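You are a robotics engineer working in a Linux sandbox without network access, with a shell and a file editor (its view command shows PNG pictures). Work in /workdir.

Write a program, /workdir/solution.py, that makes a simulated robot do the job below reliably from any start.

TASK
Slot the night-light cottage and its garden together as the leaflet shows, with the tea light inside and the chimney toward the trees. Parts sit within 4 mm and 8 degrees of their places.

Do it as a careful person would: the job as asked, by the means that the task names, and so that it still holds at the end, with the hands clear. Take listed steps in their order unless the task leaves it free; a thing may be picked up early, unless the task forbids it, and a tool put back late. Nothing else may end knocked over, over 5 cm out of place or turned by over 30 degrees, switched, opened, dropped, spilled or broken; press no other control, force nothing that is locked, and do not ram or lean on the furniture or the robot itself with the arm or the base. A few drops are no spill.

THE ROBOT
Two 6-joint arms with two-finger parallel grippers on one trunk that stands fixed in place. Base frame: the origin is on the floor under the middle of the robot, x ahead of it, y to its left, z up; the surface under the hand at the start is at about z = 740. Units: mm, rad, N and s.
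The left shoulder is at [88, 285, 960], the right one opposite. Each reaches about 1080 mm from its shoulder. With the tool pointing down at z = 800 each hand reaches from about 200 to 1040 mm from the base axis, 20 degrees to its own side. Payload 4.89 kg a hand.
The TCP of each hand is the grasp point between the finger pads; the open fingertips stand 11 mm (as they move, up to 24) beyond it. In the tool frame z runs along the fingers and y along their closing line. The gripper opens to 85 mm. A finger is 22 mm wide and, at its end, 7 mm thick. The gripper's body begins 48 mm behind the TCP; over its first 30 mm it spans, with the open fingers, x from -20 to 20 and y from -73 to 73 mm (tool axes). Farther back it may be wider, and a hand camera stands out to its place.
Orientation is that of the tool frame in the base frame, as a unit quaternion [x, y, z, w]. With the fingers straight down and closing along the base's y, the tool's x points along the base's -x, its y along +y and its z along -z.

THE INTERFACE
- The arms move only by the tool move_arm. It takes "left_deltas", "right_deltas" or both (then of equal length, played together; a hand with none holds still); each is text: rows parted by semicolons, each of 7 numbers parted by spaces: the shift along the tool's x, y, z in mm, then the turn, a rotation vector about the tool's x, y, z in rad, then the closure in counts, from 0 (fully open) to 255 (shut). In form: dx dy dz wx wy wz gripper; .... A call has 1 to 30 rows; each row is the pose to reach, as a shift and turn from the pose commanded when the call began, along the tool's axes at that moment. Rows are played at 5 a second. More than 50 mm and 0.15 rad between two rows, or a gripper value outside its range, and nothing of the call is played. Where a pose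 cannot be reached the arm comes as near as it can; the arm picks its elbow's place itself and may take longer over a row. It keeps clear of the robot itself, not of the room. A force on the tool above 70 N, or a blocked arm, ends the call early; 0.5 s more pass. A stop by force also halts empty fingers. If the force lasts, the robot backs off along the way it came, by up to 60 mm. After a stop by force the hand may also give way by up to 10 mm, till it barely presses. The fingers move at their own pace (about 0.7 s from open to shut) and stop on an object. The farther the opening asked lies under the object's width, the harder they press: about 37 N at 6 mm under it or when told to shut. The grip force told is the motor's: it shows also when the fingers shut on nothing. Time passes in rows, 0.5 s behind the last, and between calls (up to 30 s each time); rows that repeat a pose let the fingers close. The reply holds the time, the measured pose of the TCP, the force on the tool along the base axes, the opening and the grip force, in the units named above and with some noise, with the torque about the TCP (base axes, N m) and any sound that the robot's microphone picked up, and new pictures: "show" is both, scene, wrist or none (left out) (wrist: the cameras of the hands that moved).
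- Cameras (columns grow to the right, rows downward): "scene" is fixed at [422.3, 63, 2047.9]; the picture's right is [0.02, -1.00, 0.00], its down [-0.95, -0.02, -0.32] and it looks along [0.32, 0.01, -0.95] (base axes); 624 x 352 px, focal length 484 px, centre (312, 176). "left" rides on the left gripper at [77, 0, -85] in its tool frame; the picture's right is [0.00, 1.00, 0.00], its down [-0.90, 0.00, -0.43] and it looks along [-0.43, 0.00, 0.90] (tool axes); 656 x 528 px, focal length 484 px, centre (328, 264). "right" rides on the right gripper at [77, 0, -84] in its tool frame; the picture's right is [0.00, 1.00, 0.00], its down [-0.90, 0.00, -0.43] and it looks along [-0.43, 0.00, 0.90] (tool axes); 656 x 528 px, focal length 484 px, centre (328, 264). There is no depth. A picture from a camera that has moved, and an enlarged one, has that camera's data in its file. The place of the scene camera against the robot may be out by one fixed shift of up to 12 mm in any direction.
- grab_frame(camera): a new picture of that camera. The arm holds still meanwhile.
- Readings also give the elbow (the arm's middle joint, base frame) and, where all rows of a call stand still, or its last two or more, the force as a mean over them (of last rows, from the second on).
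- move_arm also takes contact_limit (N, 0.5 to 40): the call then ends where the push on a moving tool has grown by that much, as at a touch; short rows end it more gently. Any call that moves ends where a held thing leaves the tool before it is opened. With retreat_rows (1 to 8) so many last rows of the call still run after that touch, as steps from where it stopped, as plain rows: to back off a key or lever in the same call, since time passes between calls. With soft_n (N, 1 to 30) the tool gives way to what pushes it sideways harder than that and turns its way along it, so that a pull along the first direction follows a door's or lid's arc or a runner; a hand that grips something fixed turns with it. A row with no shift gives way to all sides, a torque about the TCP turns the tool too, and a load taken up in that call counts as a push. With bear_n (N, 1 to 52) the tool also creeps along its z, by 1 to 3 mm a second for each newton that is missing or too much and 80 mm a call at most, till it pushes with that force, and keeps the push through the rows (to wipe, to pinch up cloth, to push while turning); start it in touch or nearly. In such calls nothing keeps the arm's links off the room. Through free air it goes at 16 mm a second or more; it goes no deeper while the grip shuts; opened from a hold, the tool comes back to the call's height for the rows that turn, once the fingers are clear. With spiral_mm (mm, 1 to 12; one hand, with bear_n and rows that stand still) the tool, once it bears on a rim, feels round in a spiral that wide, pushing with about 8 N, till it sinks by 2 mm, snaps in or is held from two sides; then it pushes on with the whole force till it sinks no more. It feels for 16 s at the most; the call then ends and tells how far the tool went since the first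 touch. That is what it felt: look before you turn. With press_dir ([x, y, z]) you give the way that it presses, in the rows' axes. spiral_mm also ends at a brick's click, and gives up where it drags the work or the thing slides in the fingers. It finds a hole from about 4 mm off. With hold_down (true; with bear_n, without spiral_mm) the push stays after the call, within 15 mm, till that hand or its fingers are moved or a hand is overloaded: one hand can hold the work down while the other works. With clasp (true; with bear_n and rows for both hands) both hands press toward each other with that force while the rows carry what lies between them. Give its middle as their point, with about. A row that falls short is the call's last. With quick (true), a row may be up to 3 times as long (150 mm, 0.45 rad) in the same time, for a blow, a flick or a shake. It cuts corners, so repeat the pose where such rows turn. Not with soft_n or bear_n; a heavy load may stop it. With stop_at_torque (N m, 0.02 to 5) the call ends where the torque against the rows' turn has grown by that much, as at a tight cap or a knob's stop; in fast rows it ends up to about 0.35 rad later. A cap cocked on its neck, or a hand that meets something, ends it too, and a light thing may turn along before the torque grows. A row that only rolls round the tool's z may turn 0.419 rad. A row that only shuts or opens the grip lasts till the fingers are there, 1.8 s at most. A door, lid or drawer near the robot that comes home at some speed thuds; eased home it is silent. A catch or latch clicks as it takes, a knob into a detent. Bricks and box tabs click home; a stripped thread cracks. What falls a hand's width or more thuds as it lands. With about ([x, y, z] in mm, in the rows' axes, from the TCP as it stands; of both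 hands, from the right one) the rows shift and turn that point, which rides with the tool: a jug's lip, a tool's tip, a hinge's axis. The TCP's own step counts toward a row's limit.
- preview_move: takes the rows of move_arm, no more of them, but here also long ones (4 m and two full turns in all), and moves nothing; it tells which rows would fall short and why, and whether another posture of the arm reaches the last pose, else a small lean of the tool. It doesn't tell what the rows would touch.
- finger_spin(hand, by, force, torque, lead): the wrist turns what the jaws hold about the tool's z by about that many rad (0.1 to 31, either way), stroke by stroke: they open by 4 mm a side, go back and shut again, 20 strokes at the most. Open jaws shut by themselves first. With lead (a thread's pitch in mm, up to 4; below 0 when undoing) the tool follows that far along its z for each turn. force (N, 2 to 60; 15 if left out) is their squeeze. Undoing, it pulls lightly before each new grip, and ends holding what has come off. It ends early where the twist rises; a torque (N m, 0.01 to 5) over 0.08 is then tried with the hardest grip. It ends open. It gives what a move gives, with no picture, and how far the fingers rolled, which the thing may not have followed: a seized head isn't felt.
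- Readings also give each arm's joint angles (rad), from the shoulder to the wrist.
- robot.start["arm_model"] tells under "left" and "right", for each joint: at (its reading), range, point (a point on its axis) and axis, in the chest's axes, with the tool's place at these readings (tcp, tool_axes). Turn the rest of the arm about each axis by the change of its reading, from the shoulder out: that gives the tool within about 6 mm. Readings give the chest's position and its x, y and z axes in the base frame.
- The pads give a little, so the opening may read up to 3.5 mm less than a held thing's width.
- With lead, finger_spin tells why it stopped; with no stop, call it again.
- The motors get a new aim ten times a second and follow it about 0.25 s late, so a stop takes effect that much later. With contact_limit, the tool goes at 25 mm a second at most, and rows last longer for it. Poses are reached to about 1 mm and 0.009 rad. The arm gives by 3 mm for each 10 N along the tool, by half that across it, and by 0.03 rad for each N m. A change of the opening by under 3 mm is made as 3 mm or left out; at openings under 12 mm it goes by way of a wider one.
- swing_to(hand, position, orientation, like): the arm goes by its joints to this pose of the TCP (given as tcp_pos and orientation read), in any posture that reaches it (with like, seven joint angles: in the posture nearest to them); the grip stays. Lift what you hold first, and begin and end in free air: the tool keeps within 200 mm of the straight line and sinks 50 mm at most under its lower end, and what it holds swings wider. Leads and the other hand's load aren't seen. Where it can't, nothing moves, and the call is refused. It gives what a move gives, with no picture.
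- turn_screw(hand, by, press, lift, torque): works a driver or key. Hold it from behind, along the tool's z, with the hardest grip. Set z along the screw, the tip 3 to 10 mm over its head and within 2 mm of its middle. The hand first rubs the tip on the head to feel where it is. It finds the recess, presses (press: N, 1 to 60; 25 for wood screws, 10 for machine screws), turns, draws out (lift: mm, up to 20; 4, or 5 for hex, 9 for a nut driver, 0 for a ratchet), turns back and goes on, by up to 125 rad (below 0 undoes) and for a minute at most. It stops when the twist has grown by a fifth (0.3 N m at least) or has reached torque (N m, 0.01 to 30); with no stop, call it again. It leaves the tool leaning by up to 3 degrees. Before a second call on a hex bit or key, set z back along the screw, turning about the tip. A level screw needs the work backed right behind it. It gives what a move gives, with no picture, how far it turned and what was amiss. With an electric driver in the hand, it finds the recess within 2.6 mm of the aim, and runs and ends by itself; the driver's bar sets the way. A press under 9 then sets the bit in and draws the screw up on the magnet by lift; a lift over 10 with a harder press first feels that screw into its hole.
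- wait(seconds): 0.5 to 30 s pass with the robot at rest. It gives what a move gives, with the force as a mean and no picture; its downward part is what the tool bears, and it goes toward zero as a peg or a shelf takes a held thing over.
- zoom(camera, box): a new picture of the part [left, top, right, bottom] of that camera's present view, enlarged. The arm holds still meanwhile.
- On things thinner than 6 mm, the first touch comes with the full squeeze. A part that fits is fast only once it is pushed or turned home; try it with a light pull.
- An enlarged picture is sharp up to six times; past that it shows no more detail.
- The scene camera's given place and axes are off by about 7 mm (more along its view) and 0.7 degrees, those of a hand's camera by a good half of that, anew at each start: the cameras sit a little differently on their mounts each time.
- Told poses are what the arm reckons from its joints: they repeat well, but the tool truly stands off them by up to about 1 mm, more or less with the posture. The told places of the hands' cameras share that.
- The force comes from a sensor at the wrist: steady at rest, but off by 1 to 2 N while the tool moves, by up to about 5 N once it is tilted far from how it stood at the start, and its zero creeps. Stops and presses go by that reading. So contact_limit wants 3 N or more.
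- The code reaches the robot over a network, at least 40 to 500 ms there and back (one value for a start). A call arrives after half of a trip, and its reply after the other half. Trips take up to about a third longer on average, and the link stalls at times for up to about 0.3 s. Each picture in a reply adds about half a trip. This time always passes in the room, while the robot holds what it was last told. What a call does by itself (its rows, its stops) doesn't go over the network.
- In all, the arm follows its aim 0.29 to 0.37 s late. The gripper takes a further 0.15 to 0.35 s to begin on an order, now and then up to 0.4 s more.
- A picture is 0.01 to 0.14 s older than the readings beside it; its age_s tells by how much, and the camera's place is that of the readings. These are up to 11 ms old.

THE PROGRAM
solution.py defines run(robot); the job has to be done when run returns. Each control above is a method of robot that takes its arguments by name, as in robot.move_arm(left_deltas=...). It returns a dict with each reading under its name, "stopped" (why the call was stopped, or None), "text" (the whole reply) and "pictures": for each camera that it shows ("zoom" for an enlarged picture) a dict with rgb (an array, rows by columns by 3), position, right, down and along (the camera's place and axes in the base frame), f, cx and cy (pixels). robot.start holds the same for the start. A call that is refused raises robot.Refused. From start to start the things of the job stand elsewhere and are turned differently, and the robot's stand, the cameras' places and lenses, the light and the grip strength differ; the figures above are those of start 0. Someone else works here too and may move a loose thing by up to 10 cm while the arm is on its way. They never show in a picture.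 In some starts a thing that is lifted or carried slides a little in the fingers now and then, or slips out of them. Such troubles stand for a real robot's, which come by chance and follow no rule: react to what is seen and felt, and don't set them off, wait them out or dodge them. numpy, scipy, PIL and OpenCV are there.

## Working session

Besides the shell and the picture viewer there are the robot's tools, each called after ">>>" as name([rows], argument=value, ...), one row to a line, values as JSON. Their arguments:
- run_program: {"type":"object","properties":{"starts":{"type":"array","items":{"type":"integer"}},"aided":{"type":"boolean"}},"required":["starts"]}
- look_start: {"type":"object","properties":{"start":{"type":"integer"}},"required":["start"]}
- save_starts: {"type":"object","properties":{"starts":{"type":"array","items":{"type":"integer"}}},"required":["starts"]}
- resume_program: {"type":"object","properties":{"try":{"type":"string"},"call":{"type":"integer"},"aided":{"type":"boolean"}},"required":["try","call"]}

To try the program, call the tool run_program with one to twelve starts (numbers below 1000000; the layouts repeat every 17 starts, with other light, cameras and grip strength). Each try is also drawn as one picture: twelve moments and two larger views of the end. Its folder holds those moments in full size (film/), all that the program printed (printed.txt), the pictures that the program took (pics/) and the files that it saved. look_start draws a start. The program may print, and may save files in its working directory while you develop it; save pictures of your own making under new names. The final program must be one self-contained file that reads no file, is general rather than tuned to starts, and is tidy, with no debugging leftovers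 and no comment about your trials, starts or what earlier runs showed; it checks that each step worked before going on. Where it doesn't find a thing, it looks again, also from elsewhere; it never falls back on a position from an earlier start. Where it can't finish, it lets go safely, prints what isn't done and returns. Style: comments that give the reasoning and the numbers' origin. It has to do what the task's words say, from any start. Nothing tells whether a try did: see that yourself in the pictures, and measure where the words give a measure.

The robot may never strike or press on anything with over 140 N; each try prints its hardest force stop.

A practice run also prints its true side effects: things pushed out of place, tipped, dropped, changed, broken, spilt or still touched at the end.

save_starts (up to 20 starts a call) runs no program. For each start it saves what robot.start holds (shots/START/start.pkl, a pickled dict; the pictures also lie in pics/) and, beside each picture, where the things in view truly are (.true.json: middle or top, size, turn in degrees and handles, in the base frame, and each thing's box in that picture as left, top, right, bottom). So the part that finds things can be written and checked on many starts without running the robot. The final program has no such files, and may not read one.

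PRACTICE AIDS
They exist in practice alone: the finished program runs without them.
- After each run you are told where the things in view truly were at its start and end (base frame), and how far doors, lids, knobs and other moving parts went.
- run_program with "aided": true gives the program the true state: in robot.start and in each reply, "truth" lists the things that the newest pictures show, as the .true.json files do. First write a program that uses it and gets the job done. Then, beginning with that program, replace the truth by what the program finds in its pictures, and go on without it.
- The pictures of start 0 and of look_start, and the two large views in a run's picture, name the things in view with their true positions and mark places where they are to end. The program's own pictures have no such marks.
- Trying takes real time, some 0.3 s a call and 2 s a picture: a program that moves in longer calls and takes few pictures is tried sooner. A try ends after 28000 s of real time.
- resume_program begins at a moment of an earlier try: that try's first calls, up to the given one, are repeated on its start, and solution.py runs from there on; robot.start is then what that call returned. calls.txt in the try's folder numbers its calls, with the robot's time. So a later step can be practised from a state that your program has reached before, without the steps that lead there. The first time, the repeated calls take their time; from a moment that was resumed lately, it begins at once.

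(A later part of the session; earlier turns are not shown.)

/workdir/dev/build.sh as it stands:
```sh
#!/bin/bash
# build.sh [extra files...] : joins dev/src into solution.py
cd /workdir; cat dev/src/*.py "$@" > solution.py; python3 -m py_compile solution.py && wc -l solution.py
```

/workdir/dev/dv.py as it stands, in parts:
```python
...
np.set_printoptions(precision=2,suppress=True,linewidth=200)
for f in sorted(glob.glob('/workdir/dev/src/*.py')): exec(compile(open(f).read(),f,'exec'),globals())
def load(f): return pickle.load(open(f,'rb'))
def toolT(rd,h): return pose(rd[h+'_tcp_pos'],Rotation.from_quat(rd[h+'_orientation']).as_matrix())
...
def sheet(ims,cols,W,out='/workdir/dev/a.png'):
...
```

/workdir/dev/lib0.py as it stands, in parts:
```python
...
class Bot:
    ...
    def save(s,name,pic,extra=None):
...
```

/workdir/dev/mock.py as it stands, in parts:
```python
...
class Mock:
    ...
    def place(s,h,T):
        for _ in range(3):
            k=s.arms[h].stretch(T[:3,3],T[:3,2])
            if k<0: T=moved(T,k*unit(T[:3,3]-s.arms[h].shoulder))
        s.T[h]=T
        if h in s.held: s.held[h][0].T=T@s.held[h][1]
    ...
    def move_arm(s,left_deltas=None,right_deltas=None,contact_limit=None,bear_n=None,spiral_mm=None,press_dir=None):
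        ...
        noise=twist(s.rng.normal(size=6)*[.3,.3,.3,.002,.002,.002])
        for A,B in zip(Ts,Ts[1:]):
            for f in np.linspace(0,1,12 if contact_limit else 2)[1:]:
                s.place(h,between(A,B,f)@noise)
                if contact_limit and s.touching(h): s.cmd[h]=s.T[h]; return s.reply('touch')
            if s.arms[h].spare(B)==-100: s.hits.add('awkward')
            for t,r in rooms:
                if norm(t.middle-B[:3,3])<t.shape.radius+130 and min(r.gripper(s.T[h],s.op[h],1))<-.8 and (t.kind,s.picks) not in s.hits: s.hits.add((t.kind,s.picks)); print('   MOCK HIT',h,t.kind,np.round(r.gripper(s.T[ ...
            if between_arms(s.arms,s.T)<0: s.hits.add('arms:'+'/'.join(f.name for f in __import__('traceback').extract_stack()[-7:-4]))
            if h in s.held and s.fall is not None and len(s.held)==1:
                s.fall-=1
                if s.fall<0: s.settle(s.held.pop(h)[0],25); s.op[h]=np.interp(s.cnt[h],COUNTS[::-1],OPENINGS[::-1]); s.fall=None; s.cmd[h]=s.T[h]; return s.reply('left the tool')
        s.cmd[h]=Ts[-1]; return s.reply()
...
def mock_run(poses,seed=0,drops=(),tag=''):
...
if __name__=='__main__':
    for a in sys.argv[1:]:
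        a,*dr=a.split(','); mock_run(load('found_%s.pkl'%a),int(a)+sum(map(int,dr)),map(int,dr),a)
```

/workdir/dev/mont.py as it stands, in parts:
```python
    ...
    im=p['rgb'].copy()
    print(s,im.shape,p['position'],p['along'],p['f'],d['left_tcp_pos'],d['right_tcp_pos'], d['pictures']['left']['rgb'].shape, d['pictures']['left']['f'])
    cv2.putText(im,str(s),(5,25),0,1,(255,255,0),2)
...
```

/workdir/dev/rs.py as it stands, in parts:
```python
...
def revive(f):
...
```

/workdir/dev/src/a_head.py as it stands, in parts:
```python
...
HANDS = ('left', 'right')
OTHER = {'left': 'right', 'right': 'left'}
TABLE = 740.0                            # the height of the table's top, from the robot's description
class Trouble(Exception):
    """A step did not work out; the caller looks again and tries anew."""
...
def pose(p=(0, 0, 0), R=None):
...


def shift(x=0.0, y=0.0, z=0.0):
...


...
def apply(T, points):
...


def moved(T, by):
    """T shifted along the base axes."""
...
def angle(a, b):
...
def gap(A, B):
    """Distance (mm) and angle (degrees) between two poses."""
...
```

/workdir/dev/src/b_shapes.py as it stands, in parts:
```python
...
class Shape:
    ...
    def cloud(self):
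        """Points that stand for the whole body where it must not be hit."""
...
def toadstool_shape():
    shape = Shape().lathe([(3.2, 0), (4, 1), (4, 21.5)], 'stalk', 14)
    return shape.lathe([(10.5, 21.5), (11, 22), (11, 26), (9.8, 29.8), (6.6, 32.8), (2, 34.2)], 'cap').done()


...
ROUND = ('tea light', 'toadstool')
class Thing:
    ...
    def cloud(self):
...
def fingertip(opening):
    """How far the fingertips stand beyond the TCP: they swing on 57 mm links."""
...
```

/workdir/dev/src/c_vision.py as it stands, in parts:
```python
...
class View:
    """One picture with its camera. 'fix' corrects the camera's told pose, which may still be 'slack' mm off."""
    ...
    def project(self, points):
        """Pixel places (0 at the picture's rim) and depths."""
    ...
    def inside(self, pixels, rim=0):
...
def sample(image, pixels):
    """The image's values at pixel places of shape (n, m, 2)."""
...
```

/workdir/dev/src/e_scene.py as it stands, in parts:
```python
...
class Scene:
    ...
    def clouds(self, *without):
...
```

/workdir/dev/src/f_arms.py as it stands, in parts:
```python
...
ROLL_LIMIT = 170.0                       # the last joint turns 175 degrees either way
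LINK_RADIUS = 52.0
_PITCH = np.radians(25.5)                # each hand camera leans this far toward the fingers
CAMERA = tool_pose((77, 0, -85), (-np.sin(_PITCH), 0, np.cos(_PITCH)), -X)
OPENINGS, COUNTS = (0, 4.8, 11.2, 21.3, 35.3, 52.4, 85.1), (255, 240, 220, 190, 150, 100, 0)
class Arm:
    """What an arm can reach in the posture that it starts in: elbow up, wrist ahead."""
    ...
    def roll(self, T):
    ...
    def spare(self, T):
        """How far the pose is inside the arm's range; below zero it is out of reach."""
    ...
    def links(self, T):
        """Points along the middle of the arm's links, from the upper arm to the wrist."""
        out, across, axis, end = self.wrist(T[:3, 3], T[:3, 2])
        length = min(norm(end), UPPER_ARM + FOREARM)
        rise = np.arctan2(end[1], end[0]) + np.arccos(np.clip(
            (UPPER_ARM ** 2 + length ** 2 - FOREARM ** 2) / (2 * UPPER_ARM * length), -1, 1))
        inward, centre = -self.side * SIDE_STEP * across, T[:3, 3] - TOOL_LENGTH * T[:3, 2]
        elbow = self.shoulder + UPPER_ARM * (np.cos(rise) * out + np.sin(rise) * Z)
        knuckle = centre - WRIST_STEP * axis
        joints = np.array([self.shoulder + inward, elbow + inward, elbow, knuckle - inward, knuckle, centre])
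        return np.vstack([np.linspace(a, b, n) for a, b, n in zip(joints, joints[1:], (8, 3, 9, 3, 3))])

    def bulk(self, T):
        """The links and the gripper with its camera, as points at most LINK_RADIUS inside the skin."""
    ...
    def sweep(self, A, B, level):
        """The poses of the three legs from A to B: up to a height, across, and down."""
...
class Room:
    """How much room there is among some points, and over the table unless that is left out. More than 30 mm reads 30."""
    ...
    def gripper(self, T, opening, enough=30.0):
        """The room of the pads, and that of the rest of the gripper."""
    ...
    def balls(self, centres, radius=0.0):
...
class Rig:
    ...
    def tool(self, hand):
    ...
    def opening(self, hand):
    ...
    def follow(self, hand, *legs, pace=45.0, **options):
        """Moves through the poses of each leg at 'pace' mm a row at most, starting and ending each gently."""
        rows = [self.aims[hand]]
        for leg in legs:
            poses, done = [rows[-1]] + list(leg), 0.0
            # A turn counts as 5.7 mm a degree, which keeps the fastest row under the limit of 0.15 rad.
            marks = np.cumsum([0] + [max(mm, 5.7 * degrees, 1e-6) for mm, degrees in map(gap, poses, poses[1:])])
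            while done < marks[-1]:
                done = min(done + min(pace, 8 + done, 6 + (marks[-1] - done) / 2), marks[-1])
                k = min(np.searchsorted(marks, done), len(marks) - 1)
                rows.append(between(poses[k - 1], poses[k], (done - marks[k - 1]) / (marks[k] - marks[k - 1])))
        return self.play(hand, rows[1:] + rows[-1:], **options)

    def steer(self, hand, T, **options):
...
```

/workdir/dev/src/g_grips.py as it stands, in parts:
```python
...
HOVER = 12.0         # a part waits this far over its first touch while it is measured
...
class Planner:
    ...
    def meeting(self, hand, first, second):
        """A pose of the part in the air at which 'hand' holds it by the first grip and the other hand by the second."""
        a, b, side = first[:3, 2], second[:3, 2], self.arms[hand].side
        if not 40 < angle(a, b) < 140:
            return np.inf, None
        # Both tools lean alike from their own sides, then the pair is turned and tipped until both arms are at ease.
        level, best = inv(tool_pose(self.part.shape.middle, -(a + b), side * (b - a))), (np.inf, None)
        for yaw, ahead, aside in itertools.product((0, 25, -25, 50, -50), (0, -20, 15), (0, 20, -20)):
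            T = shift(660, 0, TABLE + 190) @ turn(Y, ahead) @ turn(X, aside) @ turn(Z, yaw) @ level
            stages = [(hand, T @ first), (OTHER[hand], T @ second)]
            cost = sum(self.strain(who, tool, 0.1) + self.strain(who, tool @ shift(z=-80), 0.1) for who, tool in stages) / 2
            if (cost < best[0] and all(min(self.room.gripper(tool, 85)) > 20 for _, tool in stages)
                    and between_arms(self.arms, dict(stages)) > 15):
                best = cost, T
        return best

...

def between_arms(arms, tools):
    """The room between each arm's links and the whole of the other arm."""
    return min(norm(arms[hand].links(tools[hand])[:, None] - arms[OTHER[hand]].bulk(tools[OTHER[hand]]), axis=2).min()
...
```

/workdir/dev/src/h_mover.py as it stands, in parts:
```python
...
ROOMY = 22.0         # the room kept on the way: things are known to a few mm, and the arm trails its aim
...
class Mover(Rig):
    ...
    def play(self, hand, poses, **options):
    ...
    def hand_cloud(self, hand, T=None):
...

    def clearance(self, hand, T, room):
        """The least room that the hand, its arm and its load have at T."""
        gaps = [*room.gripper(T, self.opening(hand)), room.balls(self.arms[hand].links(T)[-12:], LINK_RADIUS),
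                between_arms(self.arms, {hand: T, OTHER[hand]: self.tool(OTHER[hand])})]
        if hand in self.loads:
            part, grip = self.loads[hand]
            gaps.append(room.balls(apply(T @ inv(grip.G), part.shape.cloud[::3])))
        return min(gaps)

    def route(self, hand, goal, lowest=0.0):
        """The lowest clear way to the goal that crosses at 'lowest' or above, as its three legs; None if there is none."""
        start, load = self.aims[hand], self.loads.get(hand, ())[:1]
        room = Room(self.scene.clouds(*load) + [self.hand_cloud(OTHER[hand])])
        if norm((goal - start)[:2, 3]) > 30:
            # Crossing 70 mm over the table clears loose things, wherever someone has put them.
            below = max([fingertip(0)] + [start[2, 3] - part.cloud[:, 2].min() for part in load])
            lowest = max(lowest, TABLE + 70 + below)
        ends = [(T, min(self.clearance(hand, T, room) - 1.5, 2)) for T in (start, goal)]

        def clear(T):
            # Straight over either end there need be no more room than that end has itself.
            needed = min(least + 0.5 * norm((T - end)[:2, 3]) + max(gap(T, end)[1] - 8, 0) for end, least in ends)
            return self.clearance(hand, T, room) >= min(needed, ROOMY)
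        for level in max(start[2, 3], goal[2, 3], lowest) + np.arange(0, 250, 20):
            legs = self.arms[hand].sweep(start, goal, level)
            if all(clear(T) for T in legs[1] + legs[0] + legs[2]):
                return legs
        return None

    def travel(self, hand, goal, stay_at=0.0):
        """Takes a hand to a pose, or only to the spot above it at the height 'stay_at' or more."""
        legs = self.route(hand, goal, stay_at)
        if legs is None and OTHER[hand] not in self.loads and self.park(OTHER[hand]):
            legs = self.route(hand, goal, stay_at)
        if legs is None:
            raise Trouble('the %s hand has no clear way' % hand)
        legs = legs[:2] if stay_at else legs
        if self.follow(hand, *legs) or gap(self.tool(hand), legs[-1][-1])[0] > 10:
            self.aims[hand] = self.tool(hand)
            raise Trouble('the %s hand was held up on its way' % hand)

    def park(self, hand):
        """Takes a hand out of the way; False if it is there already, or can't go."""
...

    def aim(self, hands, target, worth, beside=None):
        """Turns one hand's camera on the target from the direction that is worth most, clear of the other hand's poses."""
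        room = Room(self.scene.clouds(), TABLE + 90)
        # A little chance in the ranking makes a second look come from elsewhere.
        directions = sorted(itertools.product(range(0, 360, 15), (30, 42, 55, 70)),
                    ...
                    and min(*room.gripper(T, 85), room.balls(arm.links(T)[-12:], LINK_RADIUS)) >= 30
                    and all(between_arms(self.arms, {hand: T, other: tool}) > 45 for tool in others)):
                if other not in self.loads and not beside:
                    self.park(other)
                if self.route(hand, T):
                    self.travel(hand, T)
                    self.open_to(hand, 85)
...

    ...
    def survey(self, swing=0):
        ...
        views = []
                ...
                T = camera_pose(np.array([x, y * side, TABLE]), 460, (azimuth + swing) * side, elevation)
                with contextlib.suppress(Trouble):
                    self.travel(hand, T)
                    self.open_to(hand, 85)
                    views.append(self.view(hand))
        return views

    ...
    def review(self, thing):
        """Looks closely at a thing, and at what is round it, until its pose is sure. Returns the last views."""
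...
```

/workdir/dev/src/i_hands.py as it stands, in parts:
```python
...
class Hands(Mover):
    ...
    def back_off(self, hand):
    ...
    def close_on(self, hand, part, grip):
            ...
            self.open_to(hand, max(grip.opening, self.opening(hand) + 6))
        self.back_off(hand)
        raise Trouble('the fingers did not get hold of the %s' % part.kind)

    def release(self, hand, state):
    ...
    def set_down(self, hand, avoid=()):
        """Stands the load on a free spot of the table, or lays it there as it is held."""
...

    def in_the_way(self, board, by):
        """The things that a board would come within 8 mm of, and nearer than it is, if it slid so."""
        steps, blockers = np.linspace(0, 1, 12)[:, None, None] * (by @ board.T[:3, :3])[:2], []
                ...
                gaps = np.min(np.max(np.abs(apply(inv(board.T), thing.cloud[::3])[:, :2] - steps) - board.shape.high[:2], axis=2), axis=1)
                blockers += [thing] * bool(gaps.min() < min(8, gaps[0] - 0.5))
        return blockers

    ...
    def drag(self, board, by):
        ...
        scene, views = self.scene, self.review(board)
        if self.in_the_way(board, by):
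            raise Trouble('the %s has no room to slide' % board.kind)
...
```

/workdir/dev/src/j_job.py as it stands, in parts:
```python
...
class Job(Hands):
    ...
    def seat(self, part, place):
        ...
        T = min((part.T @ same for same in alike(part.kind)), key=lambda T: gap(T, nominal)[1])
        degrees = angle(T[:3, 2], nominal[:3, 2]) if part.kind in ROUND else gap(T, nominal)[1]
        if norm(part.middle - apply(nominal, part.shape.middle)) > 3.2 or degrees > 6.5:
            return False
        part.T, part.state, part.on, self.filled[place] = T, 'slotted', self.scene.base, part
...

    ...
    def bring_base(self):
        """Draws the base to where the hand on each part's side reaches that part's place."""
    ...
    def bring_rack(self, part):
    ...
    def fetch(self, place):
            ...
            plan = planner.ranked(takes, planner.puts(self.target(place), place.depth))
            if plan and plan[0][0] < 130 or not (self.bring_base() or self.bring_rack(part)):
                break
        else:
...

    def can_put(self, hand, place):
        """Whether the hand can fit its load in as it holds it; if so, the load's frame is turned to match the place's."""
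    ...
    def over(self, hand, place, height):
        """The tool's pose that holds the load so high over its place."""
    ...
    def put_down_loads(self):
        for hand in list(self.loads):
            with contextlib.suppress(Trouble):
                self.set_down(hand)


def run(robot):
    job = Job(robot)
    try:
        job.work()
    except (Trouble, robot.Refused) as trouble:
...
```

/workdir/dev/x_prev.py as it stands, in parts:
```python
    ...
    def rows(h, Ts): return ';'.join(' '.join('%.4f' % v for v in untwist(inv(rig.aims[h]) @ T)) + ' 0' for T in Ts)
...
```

```bash
cd /workdir/dev; cat > ed.py <<'E'
import glob
def sub(old,new,n=1):
    hits=[f for f in sorted(glob.glob('/workdir/dev/src/*.py')) if old in open(f).read()]
    total=sum(open(f).read().count(old) for f in hits)
    assert total==n,(total,old)
    for f in hits:
        s=open(f).read(); open(f,'w').write(s.replace(old,new))
def swap(start,end,new):
    """replace from the line containing start up to (not including) the line containing end"""
    hits=[f for f in sorted(glob.glob('/workdir/dev/src/*.py')) if start in open(f).read()]
    assert len(hits)==1,(hits,start)
    s=open(hits[0]).read(); assert s.count(start)==1,start
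    a=s.rfind('\n',0,s.index(start))+1; b=len(s) if end is None else s.rfind('\n',0,s.index(end,a+len(start)))+1
    open(hits[0],'w').write(s[:a]+new+s[b:])
E
cat > e1.py <<'E'
from ed import *
sub("(4, 21.5)], 'stalk'","(4, 20.5)], 'stalk'")
sub("[(10.5, 21.5), (11, 22), (11, 26)","[(10.5, 20.5), (11, 21), (11, 26)")
sub("""        joints = np.array([self.shoulder + inward, elbow + inward, elbow, knuckle - inward, knuckle, centre])
""","""        # The elbow's housing stands out on the inner side by a third of the side step.
        joints = np.array([self.shoulder + inward, elbow + 1.33 * inward, elbow, knuckle - inward, knuckle, centre])
""")
sub("(8, 3, 9, 3, 3)","(8, 4, 9, 3, 3)")
sub("""        return self.play(hand, rows[1:] + rows[-1:], **options)
""","""        stopped = self.play(hand, rows[1:] + rows[-1:], **options)
        # Poses are reached to about 1 mm. More than that in free air is what the arm had given in a press before.
        if gap(self.aims[hand], self.tool(hand))[0] > 2.5 and norm(self.now[hand + '_wrist_force']) < 5:
            self.aims[hand] = self.tool(hand)
        return stopped
""")
sub("""        self.back_off(hand)
        self.review(board)""","""        self.back_off(hand)
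        self.review(board)""")
swap("def between_arms(arms, tools):",None,'''def between_arms(arms, tools, hands_too=True):
    """The room between the two arms. Hands that are to meet are left out against each other."""
    bulks = {hand: arms[hand].bulk(tools[hand]) for hand in HANDS}
    owns = bulks if hands_too else {hand: arms[hand].links(tools[hand]) for hand in HANDS}
    return min(norm(owns[hand][:, None] - bulks[OTHER[hand]], axis=2).min() for hand in HANDS) - 2 * LINK_RADIUS

''')
sub("between_arms(self.arms, dict(stages)) > 15","between_arms(self.arms, dict(stages), False) > APART")
sub("LINK_RADIUS = 52.0\n","LINK_RADIUS = 52.0\nAPART = 40.0                             # with less room between the arms the robot may stop short of a pose\n")
sub("> 45 for tool in others","> APART for tool in others")
swap("    def clearance(self, hand, T, room):","    def park(self, hand):",'''    def clearance(self, hand, T, room):
        """The least room that the hand, its arm and its load have at T."""
        gaps = [*room.gripper(T, self.opening(hand)), room.balls(self.arms[hand].links(T)[-12:], LINK_RADIUS)]
        if hand in self.loads:
            part, grip = self.loads[hand]
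            gaps.append(room.balls(apply(T @ inv(grip.G), part.shape.cloud[::3])))
        return min(gaps)

    def apart(self, hand, T, hands_too=False):
        return between_arms(self.arms, {hand: T, OTHER[hand]: self.tool(OTHER[hand])}, hands_too)

    def route(self, hand, goal, lowest=0.0, leeway=0.0):
        """The lowest clear way to the goal that crosses at 'lowest' or above, as its three legs; None if there is none."""
        start, load = self.aims[hand], self.loads.get(hand, ())[:1]
        room = Room(self.scene.clouds(*load) + [self.hand_cloud(OTHER[hand])])
        if norm((goal - start)[:2, 3]) > 30:
            # Crossing 70 mm over the table clears loose things, wherever someone has put them.
            below = max([fingertip(0)] + [start[2, 3] - part.cloud[:, 2].min() for part in load])
            lowest = max(lowest, TABLE + 70 + below)
        ends = [(T, min(self.clearance(hand, T, room) - 1.5, 0.5)) for T in (start, goal)]
        apart = min(self.apart(hand, start) - 5, ROOMY)

        def clear(T):
            # Straight over either end it is enough not to touch.
            needed = min(least + 0.5 * norm((T - end)[:2, 3]) + max(gap(T, end)[1] - 8, 0) for end, least in ends)
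            return self.clearance(hand, T, room) >= min(needed, ROOMY) - leeway and self.apart(hand, T) >= apart
        for level in max(start[2, 3], goal[2, 3], lowest) + np.arange(0, 250, 20):
            legs = self.arms[hand].sweep(start, goal, level)
            if all(clear(T) for T in legs[1] + legs[0] + legs[2]):
                return legs
        return None

    def travel(self, hand, goal, stay_at=0.0):
        """Takes a hand to a pose, or only to the spot above it at the height 'stay_at' or more."""
        other, options = OTHER[hand], {}
        if other not in self.loads and self.apart(hand, goal, True) < APART - 10:
            self.park(other)
        legs = self.route(hand, goal, stay_at)
        if legs is None and other not in self.loads and self.park(other):
            legs = self.route(hand, goal, stay_at)
        if legs is None:
            # A way that is too tight by a few mm is taken slowly and by feel.
            legs, options = self.route(hand, goal, stay_at, 4) or self.route(hand, goal, stay_at, 10), {'contact_limit': 8}
        if legs is None:
            raise Trouble('the %s hand has no clear way' % hand)
        legs = legs[:2] if stay_at else legs
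        if self.follow(hand, *legs, **options) or gap(self.tool(hand), legs[-1][-1])[0] > 12:
            self.aims[hand] = self.tool(hand)
            raise Trouble('the %s hand was held up on its way' % hand)

''')
sub("""                if self.route(hand, T):
                    self.travel(hand, T)""","""                if next(tried) > 5 or self.route(hand, T):
                    self.travel(hand, T)""")
sub("""        room = Room(self.scene.clouds(), TABLE + 90)
""","""        room, tried = Room(self.scene.clouds(), TABLE + 90), itertools.count()
""")
sub("""        degrees = angle(T[:3, 2], nominal[:3, 2]) if part.kind in ROUND else gap(T, nominal)[1]
        if norm(part.middle - apply(nominal, part.shape.middle)) > 3.2 or degrees > 6.5:
""","""        if part.kind == 'toadstool' and angle(T[:3, 2], Z) < 15:
            # Its tilt hardly shows; but with the cap (27 mm up) in its place, the stalk can only be in the hole.
            T = pose(apply(T, 27 * Z), nominal[:3, :3]) @ shift(z=-27)
        degrees = angle(T[:3, 2], nominal[:3, 2]) if part.kind in ROUND else gap(T, nominal)[1]
        if norm(apply(T, part.shape.middle) - apply(nominal, part.shape.middle)) > 3.2 or degrees > 6.5:
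""")
sub("""        for _ in range(3):
            for place in self.places:
                if all(need""","""        with contextlib.suppress(Trouble):
            self.bring_base()            # while it is bare, there is room to press on it
        for _ in range(3):
            for place in self.places:
                if all(need""")
sub("""            if plan and plan[0][0] < 130 or not (self.bring_base() or self.bring_rack(part)):
""","""            if plan and plan[0][0] < 130 or not (self.bring_rack(part) or self.bring_base()):
""")
sub("""        for hand in list(self.loads):
            with contextlib.suppress(Trouble):
                self.set_down(hand)
""","""        for hand in list(self.loads):
            with contextlib.suppress(Trouble):
                self.set_down(hand)
            if hand in self.loads:       # with no way to a free spot, it is lowered on to what is under it
                with contextlib.suppress(Trouble):
                    low = self.loads[hand][0].cloud[:, 2].min()
                    self.follow(hand, [moved(self.aims[hand], (TABLE - 2 - low) * Z)], pace=5, contact_limit=3.5)
                    self.release(hand, 'leaning')
""")
E
python3 e1.py && cd .. && dev/build.sh dev/x_log.py && cd dev && export OMP_NUM_THREADS=1 && (python3 mock.py 18 > o1.txt 2>&1 & python3 mock.py 21 > o2.txt 2>&1; wait; cat o1.txt o2.txt)
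```

```text
2151 solution.py
   MOCK drag wall rack [-30.  10.  -0.]
teal stem: the right hand has no clear way
teal stem: the right hand has no clear way
teal stem: the right hand has no clear way
   MOCK drag base [-60.  -0.   0.]
   MOCK drag base [  0. -30.   0.]
   MOCK HIT left roof [-1.6  0.4]
Done: all parts were seen in their places.
18 DR tetR7 dolL5 wilL5 gaeL38 DR gaeL8 rofL3 chyL4 temR87 SD DR DR temR41 HO grmR90 tenR49 grnR75 tolL111 tolR46 feeR96 feeR43 feeR50 | in 16 {('roof', 14), 'arms:hand_over/close_on/steer', 'arms:hand_over/release/back_off'} calls 406 pics 177 sim 1195s cpu 148s
   MOCK drag base [-10.  -0.  -0.]
door wall: it does not go in
inner gable: the fingers did not get hold of the gable
inner gable: the left hand was held up on its way
   MOCK drag tree rack [-35. -20.   0.]
Done: all parts were seen in their places.
21 DR tetL6 dolL5 wilL11 gaeL30 gaeL16 gaeL16 rofL9 chyR3 temR75 DR grmR32 tenR21 grnR23 tolL71 tolR37 feeR97 feeR39 feeR41 | in 16  calls 400 pics 176 sim 1084s cpu 125s
```

```bash
cd /workdir/dev; python3 - <<'E'
s=open('mock.py').read()
s=s.replace("if between_arms(s.arms,s.T)<0:","if between_arms(s.arms,s.T,False)<15:")
s=s.replace("""    for a in sys.argv[1:]:
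        a,*dr=a.split(','); mock_run(load('found_%s.pkl'%a),int(a)+sum(map(int,dr)),map(int,dr),a)""","""    import os,shutil
    a0=sys.argv[1]; a,*dr=a0.split(','); poses=load('found_%s.pkl'%a)
    d='/workdir/dev/mk/'+a0; shutil.rmtree(d,ignore_errors=True); os.makedirs(d); os.chdir(d)
    exec(compile(open('/workdir/dev/x_log.py').read(),'x_log','exec'),globals())
    mock_run(poses,int(a)+sum(map(int,dr)),map(int,dr),a0)""")
open('mock.py','w').write(s)
E
export OMP_NUM_THREADS=1; (python3 mock.py 18 > o1.txt 2>&1 & python3 mock.py 21 > o2.txt 2>&1; wait); grep -A14 "== teal stem" mk/18/log.txt | cut -c1-180;  grep -A8 "== toadstool 1" mk/18/log.txt | cut -c1-180; grep -A16 "== door wall" mk/21/log.txt | cut -c1-180; grep -A10 "== inner gable" mk/21/log.txt | cut -c1-180
```

```text
(no output)
```

```bash
cd /workdir/dev; tail -n 5 o1.txt o2.txt; ls mk/18 | head; head -n 5 mk/18/log.txt
```

```text
==> o1.txt <==
          ^^^^^^^^^^^^^^^^^^^^^^^^^^^^
  File "x_log", line 49, in _ga
    if s.picks in s.drops: s.fall=s.rng.integers(6,22)
    
IndexError: list index out of range

==> o2.txt <==
          ^^^^^^^^^^^^^^^^^^^^^^^^^^^^
  File "x_log", line 49, in _ga
    if s.picks in s.drops: s.fall=s.rng.integers(6,22)
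    
IndexError: list index out of range
crash_0052.pkl
end_0052.pkl
log.txt
step_0036.pkl
trouble_0036.pkl
world_0033.pkl
  54 #25 cal left True 
  76 #33 cal right True 
  76 #33 bearings [array([-0.8, -2.8,  3.1, -0.3,  0.4,  0.2]), array([-1.2,  0.9,  6.3,  0.6, -0.1,  0.2])] [('base', 'r', 819, 67), ('leafle', 'r', 1147, 153), ('wall r', 'r', 924, 310), ('tree r', 'r', 909, -170), ('roof', 'r', 712, 333), ('tray', 'r', 737, -189), ('tea li', 'r', 816, -312), ('toadst', 'r', 653, -176), ('toadst', 'r', 761, -329), ('chimne', 'r', 624, 27)]
  76 #33 DRAG base [-60. -10.   0.]
  86 #36 TROUBLE in drag the base has no room to slide  | None [85.1, 85.1]
```

```bash
cd /workdir/dev; python3 - <<'E'
s=open('mock.py').read()
s=s.replace("'x_log','exec'),globals())","'/workdir/dev/x_log.py','exec'),vars(__import__('dv'))); run=__import__('dv').run")
open('mock.py','w').write(s)
from ed import *
sub("def in_the_way(self, board, by):","def in_the_way(self, board, by, margin=9):")
sub("would come within 8 mm of, and nearer than it is, if it slid so","would come within the margin (mm) of, and nearer than it is, if it slid so")
sub("min(8, gaps[0] - 0.5)","min(margin, gaps[0] - 0.5)")
sub("if self.in_the_way(board, by):","if self.in_the_way(board, by, 4):")
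E
export OMP_NUM_THREADS=1; (python3 mock.py 18 > o1.txt 2>&1 & python3 mock.py 21 > o2.txt 2>&1; wait); cat o1.txt o2.txt; grep -A14 "== teal stem" mk/18/log.txt | cut -c1-180;  grep -A8 "== toadstool 1" mk/18/log.txt | cut -c1-180; grep -A16 "== door wall" mk/21/log.txt | cut -c1-180; grep -A10 "== inner gable" mk/21/log.txt | cut -c1-180
```

```text
   MOCK drag base [-60.  -0.   0.]
   MOCK drag wall rack [-35.  -0.  -0.]
teal stem: the right hand has no clear way
teal stem: the right hand has no clear way
teal stem: the right hand has no clear way
   MOCK drag base [ -0. -30.   0.]
   MOCK HIT left roof [-1.2  1. ]
Done: all parts were seen in their places.
18 DR tetR7 dolL5 wilL5 gaeL9 DR gaeL9 rofL3 chyL4 temR87 SD DR temR44 HO grmR90 tenR49 grnR78 tolL107 tolR43 feeR97 feeR44 feeR50 | in 16 {('roof', 14)} calls 411 pics 178 sim 1150s cpu 129s
   MOCK drag base [-10.  -0.  -0.]
door wall: it does not go in
inner gable: the fingers did not get hold of the gable
inner gable: the left hand was held up on its way
   MOCK drag tree rack [-35. -20.   0.]
Done: all parts were seen in their places.
21 DR tetL6 dolL5 wilL11 gaeL30 gaeL16 gaeL16 rofL9 chyR3 temR75 DR grmR32 tenR21 grnR23 tolL71 tolR37 feeR97 feeR39 feeR41 | in 16  calls 400 pics 176 sim 1084s cpu 121s
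 532 #277 ===== teal stem
 542 #280 take teal stem slotted [ 929.3 -212.5  771.9] tilt 0 right cost 87 tool tilt 45 w 5.0
 554 #286  closed 5.1 off [-0.2 -0.5 -0.6] [0, 0, 0]
 556 #287 TROUBLE in travel the right hand has no clear way 0.89/110 | None [np.float64(31.1), np.float64(5.1)]
 556 #287 TROUBLE in travel the right hand has no clear way 0.89/110 | None [np.float64(31.1), np.float64(5.1)]
 556 #287 TROUBLE in travel the right hand has no clear way 0.89/110 | None [np.float64(31.1), np.float64(5.1)]
 556 #287 SET_DOWN right
 583 #297  find teal stem True resting [  0.9   0.  -24.6] tilt 90
 583 #297  moved base [-1.   3.1  0.  -0.  -0.   0.1]
 583 #297  moved teal stem [  4.9 -27.1   2.8 -90.1  -6.7   6.6]
 583 #297  moved toadstool [ 4.8  0.2 -0.   0.   0.  -0. ]
 583 #297 DRAG base [  0. -30.   0.]
 596 #301  moved base [ 1.1 -3.6 -0.   0.  -0.  -0.1]
 596 #301  moved teal stem [ 2.  -0.   2.6 -0.  -0.8  0. ]
 596 #301  moved toadstool [-2.9  2.4 -0.  -0.  -0.   0. ]
 837 #433 ===== toadstool 1
 854 #439 take toadstool resting [ 653.1 -176.4  757.1] tilt 0 left cost 107 tool tilt 29 w 22
 871 #446  closed 21.6 off [-0.1 -0.1  0. ] [0, 0, 0]
 884 #451  moved wall rack [ 3.2  1.2 -0.   0.   0.   0.2]
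 884 #451  gauge 0.99/188 slid [ 0.3 -0.4 -0.5 -1.  -0.3 -1.1]
 886 #454  gauge 0.99/163 0.97/1377 slid [-0.  -0.3  0.  -0.8  0.1 -1.7]
 892 #458   touch [-0.1 -0.6 -0.5 -0.2  0.2 -0.2] [0, 0, 0]  depth 10.5
 895 #462  seat toadstool 1 True [ 0.1  0.  -0.   0.   0.   0. ] 0.99/1584
 895 #462 ===== toadstool 2
 158 #71 ===== door wall
 171 #75  moved roof [-2.1  1.5  0.  -0.   0.  -0.3]
 171 #75 take door wall slotted [851.4 274.7 777.7] tilt 0 left cost 5 tool tilt 0 w 5.0
 182 #81  closed 5.0 off [0.2 0.2 0.1] [0, 0, 0]
 196 #86  gauge 0.91/1030 slid [-0.3 -0.3  0.2  0.2 -0.3  0.1]
 198 #89  gauge 0.95/1032 0.95/3471 slid [ 0.1  0.  -0.3 -0.2  0.2 -0.1]
 203 #93   touch [-0.1 -0.2 10.5  0.2 -0.1 -0.1] [0, 0, 0]  depth 10.5
 205 #94   spiral [-0.1 -0.2 10.5  0.2 -0.1 -0.1] [0, 0, 0]  depth 10.5
 207 #97  gauge 0.95/1026 0.95/3437 slid [-0.   0.   0.1 -0.2 -0.  -0. ]
 212 #101   touch [ 0.3 -0.3 10.5  0.2 -0.   0.2] [0, 0, 0]  depth 10.5
 214 #102   spiral [ 0.3 -0.3 10.5  0.2 -0.   0.2] [0, 0, 0]  depth 10.5
 216 #105  gauge 0.95/1042 0.95/3451 slid [-0.  0. -0.  0. -0.  0.]
 221 #109   touch [ 0.1  0.4 10.5  0.2  0.   0. ] [0, 0, 0]  depth 10.5
 223 #110   spiral [ 0.1  0.4 10.5  0.2  0.   0. ] [0, 0, 0]  depth 10.5
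 224 #111 TROUBLE in fit_in it does not go in 0.95/1042 0.95/3451 | None [np.float64(5.0), 85.1]
 228 #115  gauge 0.92/1043 slid [-0.2  0.   0.8  0.4 -0.1  0. ]
 230 #118  gauge 0.96/1027 0.96/3441 slid [ 0.3  0.  -1.  -0.3  0.1 -0.1]
 334 #178 ===== inner gable
 346 #182 take gable slotted [970.  287.1 786.6] tilt 2 left cost 16 tool tilt 2 w 5.0
 358 #188 TROUBLE in close_on the fingers did not get hold of the gable 0.98/293 | None [np.float64(15.9), 85.1]
 363 #189 TROUBLE in travel the left hand was held up on its way 0.98/293 | None [np.float64(15.9), 85.1]
 367 #192 take gable slotted [969.4 287.1 786.7] tilt 1 left cost 16 tool tilt 1 w 5.0
 378 #198  closed 5.1 off [-1.   2.3  0.5] [0, 0, 0]
 389 #203  gauge 0.87/665 slid [ 0.3 -0.4  0.1 -0.  -0.1  0.5]
 391 #206  gauge 0.84/688 0.91/2624 0.92/822 0.94/820 slid [ 0.4  0.1 -0.5 -0.1 -0.1 -0.2]
 399 #210   touch [ 0.4  0.2 -0.4  0.1 -0.  -0.1] [0, 0, 0]  depth 56
 402 #214  seat inner gable True [ 0.1 -0.2 -0.  -0.2  0.   0.1] 0.91/2905
 402 #214 ===== roof
```

```bash
cd /workdir/dev; cat > t14.py <<'E'
from rs import *
j,_,_=revive('mk/18/trouble_0287.pkl'); h='right'; part,grip=j.loads[h]; place=j.places[7]
hover=j.over(h,place,place.depth+HOVER); j.can_put(h,place); hover=j.over(h,place,place.depth+HOVER); part,grip=j.loads[h]
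room=Room(j.scene.clouds(part)+[j.hand_cloud('left')]); arm=j.arms[h]
print(j.tool('left')[:3,3],j.aims[h][:3,2:].T,hover[:3,2:].T,arm.roll(j.aims[h]),arm.roll(hover),j.apart(h,hover,True),j.apart(h,hover))
for leg in arm.sweep(j.aims[h],hover,950):
    for T in leg: print(T[:3,3].round(),T[:3,2].round(2),np.round(room.gripper(T,5)),round(room.balls(arm.links(T)[-12:],52)),round(room.balls(apply(T@inv(grip.G),part.shape.cloud[::3]))),round(j.apart(h,T)),round(arm.spare(T)))
    print()
E
python3 t14.py
```

```text
[ 559.98  370.   1040.45] [[  -0.01    0.7    -0.71]
 [ 929.54 -222.93  815.64]] [[  0.55  -0.45  -0.71]
 [706.99 138.1  822.94]] 80.27047368258015 -100.57501034554636 26.666412401121107 26.666412401121107
[ 930. -223.  831.] [-0.01  0.7  -0.71] [29. 21.] 30 21 468 52
[ 930. -223.  845.] [-0.01  0.7  -0.71] [29. 21.] 30 30 468 51
[ 930. -223.  860.] [-0.01  0.7  -0.71] [29. 23.] 30 30 468 49
[ 930. -223.  875.] [-0.01  0.7  -0.71] [30. 30.] 30 30 468 48
[ 930. -223.  890.] [-0.01  0.7  -0.71] [30. 30.] 30 30 468 45
[ 930. -223.  905.] [-0.01  0.7  -0.71] [30. 30.] 30 30 468 43
[ 930. -223.  920.] [-0.01  0.7  -0.71] [30. 30.] 30 30 468 40
[ 930. -223.  935.] [-0.01  0.7  -0.71] [30. 30.] 30 30 468 37
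[ 930. -223.  950.] [-0.01  0.7  -0.71] [30. 30.] 30 30 468 34

[ 922. -211.  950.] [ 0.01  0.68 -0.73] [30. 30.] 30 30 466 46
[ 915. -200.  950.] [ 0.03  0.66 -0.75] [30. 30.] 30 30 464 56
[ 908. -188.  950.] [ 0.05  0.64 -0.77] [30. 30.] 30 30 460 67
[ 901. -176.  950.] [ 0.07  0.61 -0.79] [30. 30.] 30 30 457 77
[ 894. -165.  950.] [ 0.09  0.59 -0.8 ] [30. 30.] 30 30 453 87
[ 886. -153.  950.] [ 0.11  0.56 -0.82] [30. 30.] 30 30 448 96
[ 879. -141.  950.] [ 0.14  0.52 -0.84] [30. 30.] 30 30 442 104
[ 872. -130.  950.] [ 0.16  0.49 -0.86] [30. 30.] 30 30 435 112
[ 865. -118.  950.] [ 0.19  0.45 -0.87] [30. 30.] 30 30 428 119
[ 858. -106.  950.] [ 0.21  0.41 -0.89] [30. 30.] 30 30 419 125
[851. -95. 950.] [ 0.24  0.37 -0.9 ] [30. 30.] 30 30 409 131
[843. -83. 950.] [ 0.26  0.33 -0.91] [30. 30.] 30 30 398 136
[836. -72. 950.] [ 0.29  0.28 -0.91] [30. 30.] 30 30 387 140
[829. -60. 950.] [ 0.31  0.24 -0.92] [30. 30.] 30 30 375 142
[822. -48. 950.] [ 0.34  0.19 -0.92] [30. 30.] 30 30 364 144
[815. -37. 950.] [ 0.36  0.14 -0.92] [30. 30.] 30 30 339 145
[807. -25. 950.] [ 0.38  0.09 -0.92] [30. 30.] 30 30 315 145
[800. -13. 950.] [ 0.4   0.04 -0.91] [30. 30.] 30 30 290 144
[793.  -2. 950.] [ 0.42 -0.   -0.91] [30. 30.] 30 30 264 142
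[786.  10. 950.] [ 0.44 -0.05 -0.9 ] [30. 30.] 30 30 239 139
[779.  22. 950.] [ 0.46 -0.1  -0.88] [30. 30.] 30 30 213 136
[772.  33. 950.] [ 0.47 -0.14 -0.87] [30. 30.] 30 30 188 131
[764.  45. 950.] [ 0.49 -0.18 -0.85] [30. 30.] 30 30 164 126
[757.  57. 950.] [ 0.5  -0.22 -0.84] [30. 30.] 30 30 140 121
[750.  68. 950.] [ 0.51 -0.26 -0.82] [30. 30.] 30 30 117 115
[743.  80. 950.] [ 0.52 -0.3  -0.8 ] [30. 30.] 30 30 94 108
[736.  92. 950.] [ 0.53 -0.33 -0.78] [30. 30.] 30 30 72 101
[729. 103. 950.] [ 0.53 -0.36 -0.76] [30. 30.] 30 30 51 94
[721. 115. 950.] [ 0.54 -0.39 -0.75] [30. 30.] 30 30 30 86
[714. 126. 950.] [ 0.54 -0.42 -0.73] [30. 10.] 25 30 10 78
[707. 138. 950.] [ 0.55 -0.45 -0.71] [30. -8.] 6 30 -9 70

[707. 138. 936.] [ 0.55 -0.45 -0.71] [ 30. -11.] 4 30 -9 73
[707. 138. 922.] [ 0.55 -0.45 -0.71] [30. -8.] 6 30 -6 75
[707. 138. 908.] [ 0.55 -0.45 -0.71] [30. -4.] 11 30 -1 77
[707. 138. 894.] [ 0.55 -0.45 -0.71] [30. -1.] 17 30 5 79
[707. 138. 879.] [ 0.55 -0.45 -0.71] [30.  3.] 22 30 6 81
[707. 138. 865.] [ 0.55 -0.45 -0.71] [30. 11.] 27 30 9 82
[707. 138. 851.] [ 0.55 -0.45 -0.71] [30. 17.] 30 30 14 83
[707. 138. 837.] [ 0.55 -0.45 -0.71] [30. 22.] 30 26 20 84
[707. 138. 823.] [ 0.55 -0.45 -0.71] [30. 29.] 30 12 27 85
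```

```bash
cd /workdir; ls runs/014_start22/film; python3 -c "
from PIL import Image
import glob
f=sorted(glob.glob('runs/014_start22/film/*'))
print([Image.open(x).size for x in f][:3])
a=Image.open('start0/pics/000_scene.png').convert('RGB'); b=Image.open(f[0]).convert('RGB'); b=b.resize((int(b.width*352/b.height),352))
m=Image.new('RGB',(a.width+b.width,352)); m.paste(a,(0,0)); m.paste(b,(a.width,0)); m.save('dev/a.png')"
```

```text
00_0s.png
01_46s.png
02_120s.png
03_151s.png
04_217s.png
05_302s.png
06_426s.png
07_598s.png
08_823s.png
09_963s.png
10_1134s.png
11_1292s.png
[(640, 400), (640, 400), (640, 400)]
```

View /workdir/dev/a.png

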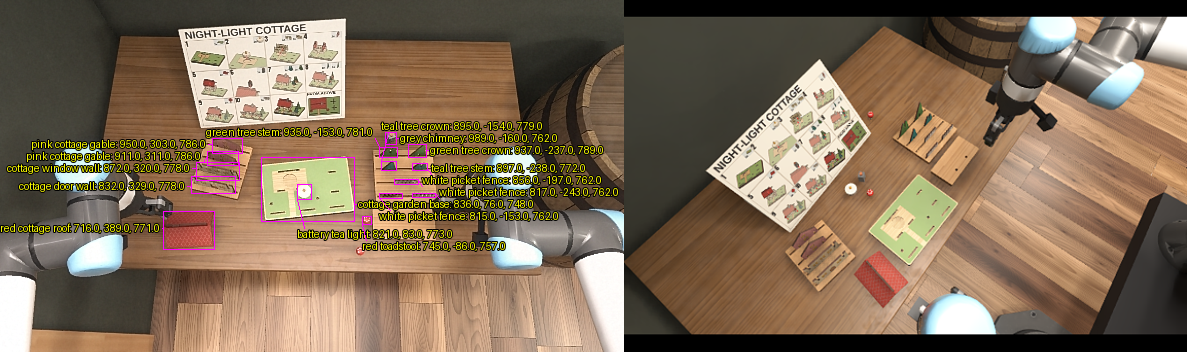

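```bash
cd /workdir/dev; ls ../shots; cat > t17.py <<'E'
from dv import *
ims=[]
for s in (0,1,4,7,10,13):
    st=load('../shots/%d/start.pkl'%s); v=View(st['pictures']['scene']); im=(255*(v.rgb/255.)**.6).astype('u1').copy()
    for y in (700,800,-600,-700):
        for z,c in ((0,(255,0,0)),(740,(0,255,255))):
            p=v.project(np.array([[300,y,z],[1400,y,z]]))[0].astype(int); cv2.line(im,tuple(map(int,p[0])),tuple(map(int,p[1])),c,1)
    ims.append(im)
sheet(ims,2,624)
E
python3 t17.py
```

```text
0
1
10
1000
1001
11
12
13
14
15
16
17
18
2
22
3
34
4
5
5003
6
7
77777
8
9
```

View /workdir/dev/a.png

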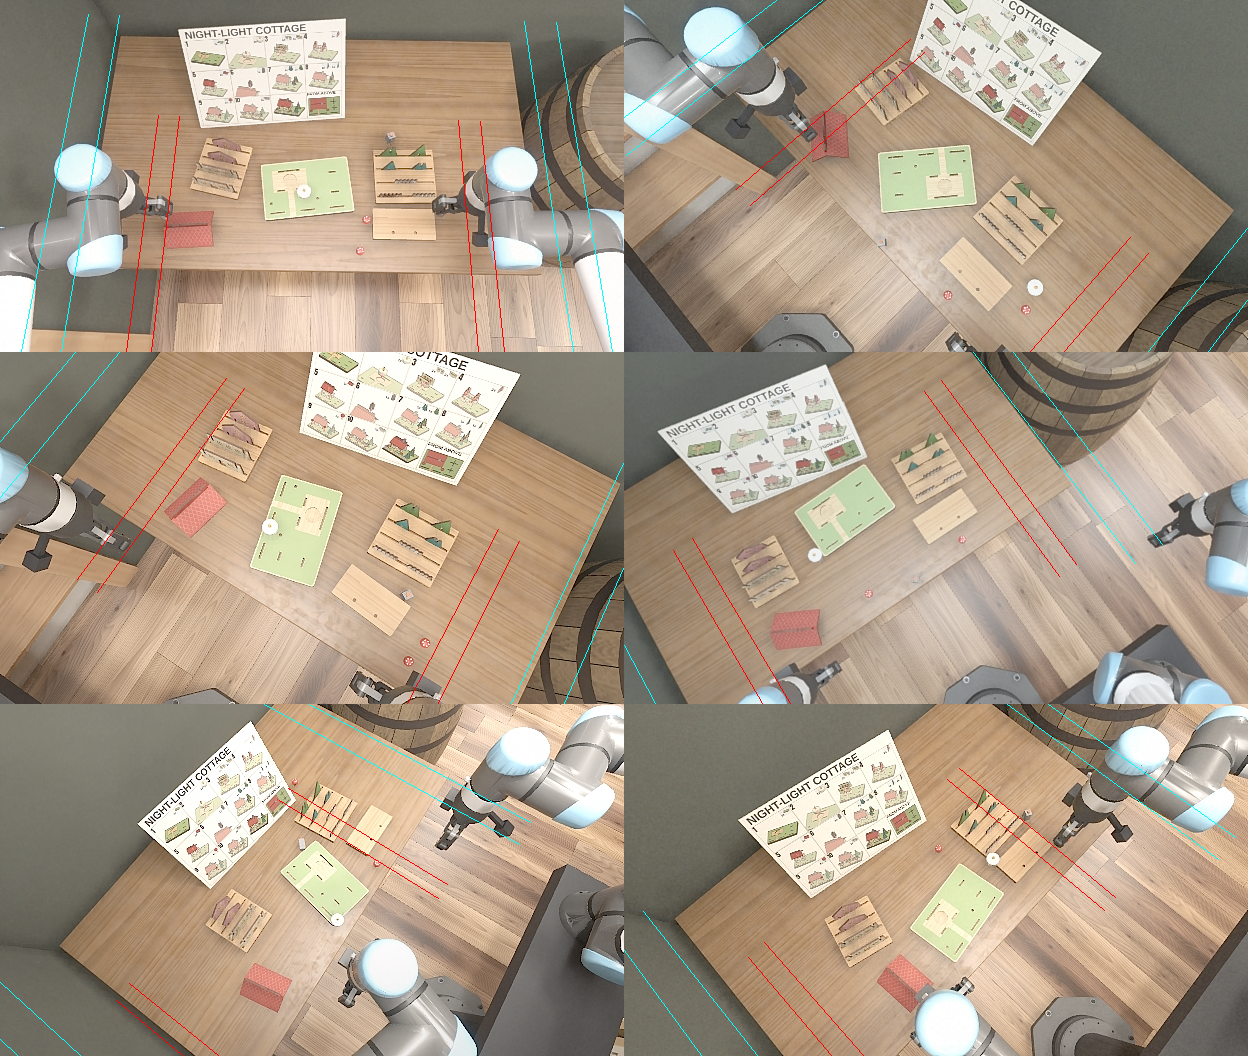

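```bash
cd /workdir/dev; cat > t17.py <<'E'
from dv import *
ims=[]
for s in range(17):
    st=load('../shots/%d/start.pkl'%s); v=View(st['pictures']['scene'])
    xs,ys=np.arange(1500,400,-5.),np.arange(900,-900,-5.)
    P=np.stack(np.broadcast_arrays(xs[:,None],ys[None],740.),-1); im=sample(v.rgb,v.project(P)[0]); im=(255*(im/255.)**.6).astype('u1')
    im[~v.inside(v.project(P)[0])]=0
    for y in (500,600,700): im[::3,int((900-y)/5)]=(0,255,255)
    arm=Arm(st,'left'); b=arm.bulk(toolT(st,'left'))
    tr=json.load(open(glob.glob('../shots/%d/**/*scene.true.json'%s,recursive=True)[0])); tr=tr if isinstance(tr,list) else tr.get('things',tr)
    print(s,'bulk y',int(b[:,1].max()+52),'at x',int(b[b[:,1].argmax(),0]),'tcp',st['left_tcp_pos'],[(t['name'][-4:],*map(int,t['centre'][:2])) for t in tr if 'roof' in t['name'] or 'door' in t['name']])
    cv2.putText(im,str(s),(5,20),0,.7,(255,255,0),2); ims.append(im[:,:230])
sheet(ims,6,230)
E
python3 t17.py
```

```text
0 bulk y 575 at x 554 tcp [679.7, 412.8, 1055.0] [('wall', 832, 329), ('roof', 716, 389)]
1 bulk y 471 at x 197 tcp [677.1, 283.2, 1025.4] [('wall', 865, 318), ('roof', 713, 334)]
2 bulk y 470 at x 101 tcp [579.8, 271.7, 1054.9] [('wall', 844, 250), ('roof', 709, 224)]
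3 bulk y 451 at x 169 tcp [608.2, 184.2, 997.4] [('wall', 856, 227), ('roof', 694, 157)]
4 bulk y 471 at x 107 tcp [581.1, 278.2, 1030.3] [('wall', 853, 276), ('roof', 725, 280)]
5 bulk y 461 at x 154 tcp [625.2, 224.7, 1074.8] [('wall', 823, 217), ('roof', 700, 155)]
6 bulk y 503 at x 551 tcp [660.3, 324.6, 1085.5] [('wall', 857, 247), ('roof', 705, 295)]
7 bulk y 466 at x 111 tcp [555.3, 227.5, 989.4] [('wall', 829, 269), ('roof', 703, 273)]
8 bulk y 455 at x 114 tcp [543.3, 137.4, 1077.5] [('wall', 841, 202), ('roof', 711, 253)]
9 bulk y 454 at x 163 tcp [609.1, 189.5, 1014.1] [('wall', 868, 260), ('roof', 738, 316)]
10 bulk y 441 at x 146 tcp [550.2, 105.5, 1018.4] [('wall', 856, 148), ('roof', 731, 264)]
11 bulk y 450 at x 187 tcp [639.8, 185.6, 1033.1] [('wall', 823, 293), ('roof', 696, 267)]
12 bulk y 472 at x 439 tcp [539.3, 287.0, 1018.7] [('wall', 857, 358), ('roof', 718, 408)]
13 bulk y 475 at x 518 tcp [619.7, 290.2, 999.9] [('wall', 862, 330), ('roof', 725, 321)]
14 bulk y 521 at x 550 tcp [663.2, 345.7, 984.9] [('wall', 839, 251), ('roof', 703, 335)]
15 bulk y 478 at x 544 tcp [647.0, 293.8, 1029.4] [('wall', 825, 264), ('roof', 691, 173)]
16 bulk y 456 at x 147 tcp [602.5, 187.6, 1065.0] [('wall', 829, 227), ('roof', 702, 243)]
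```

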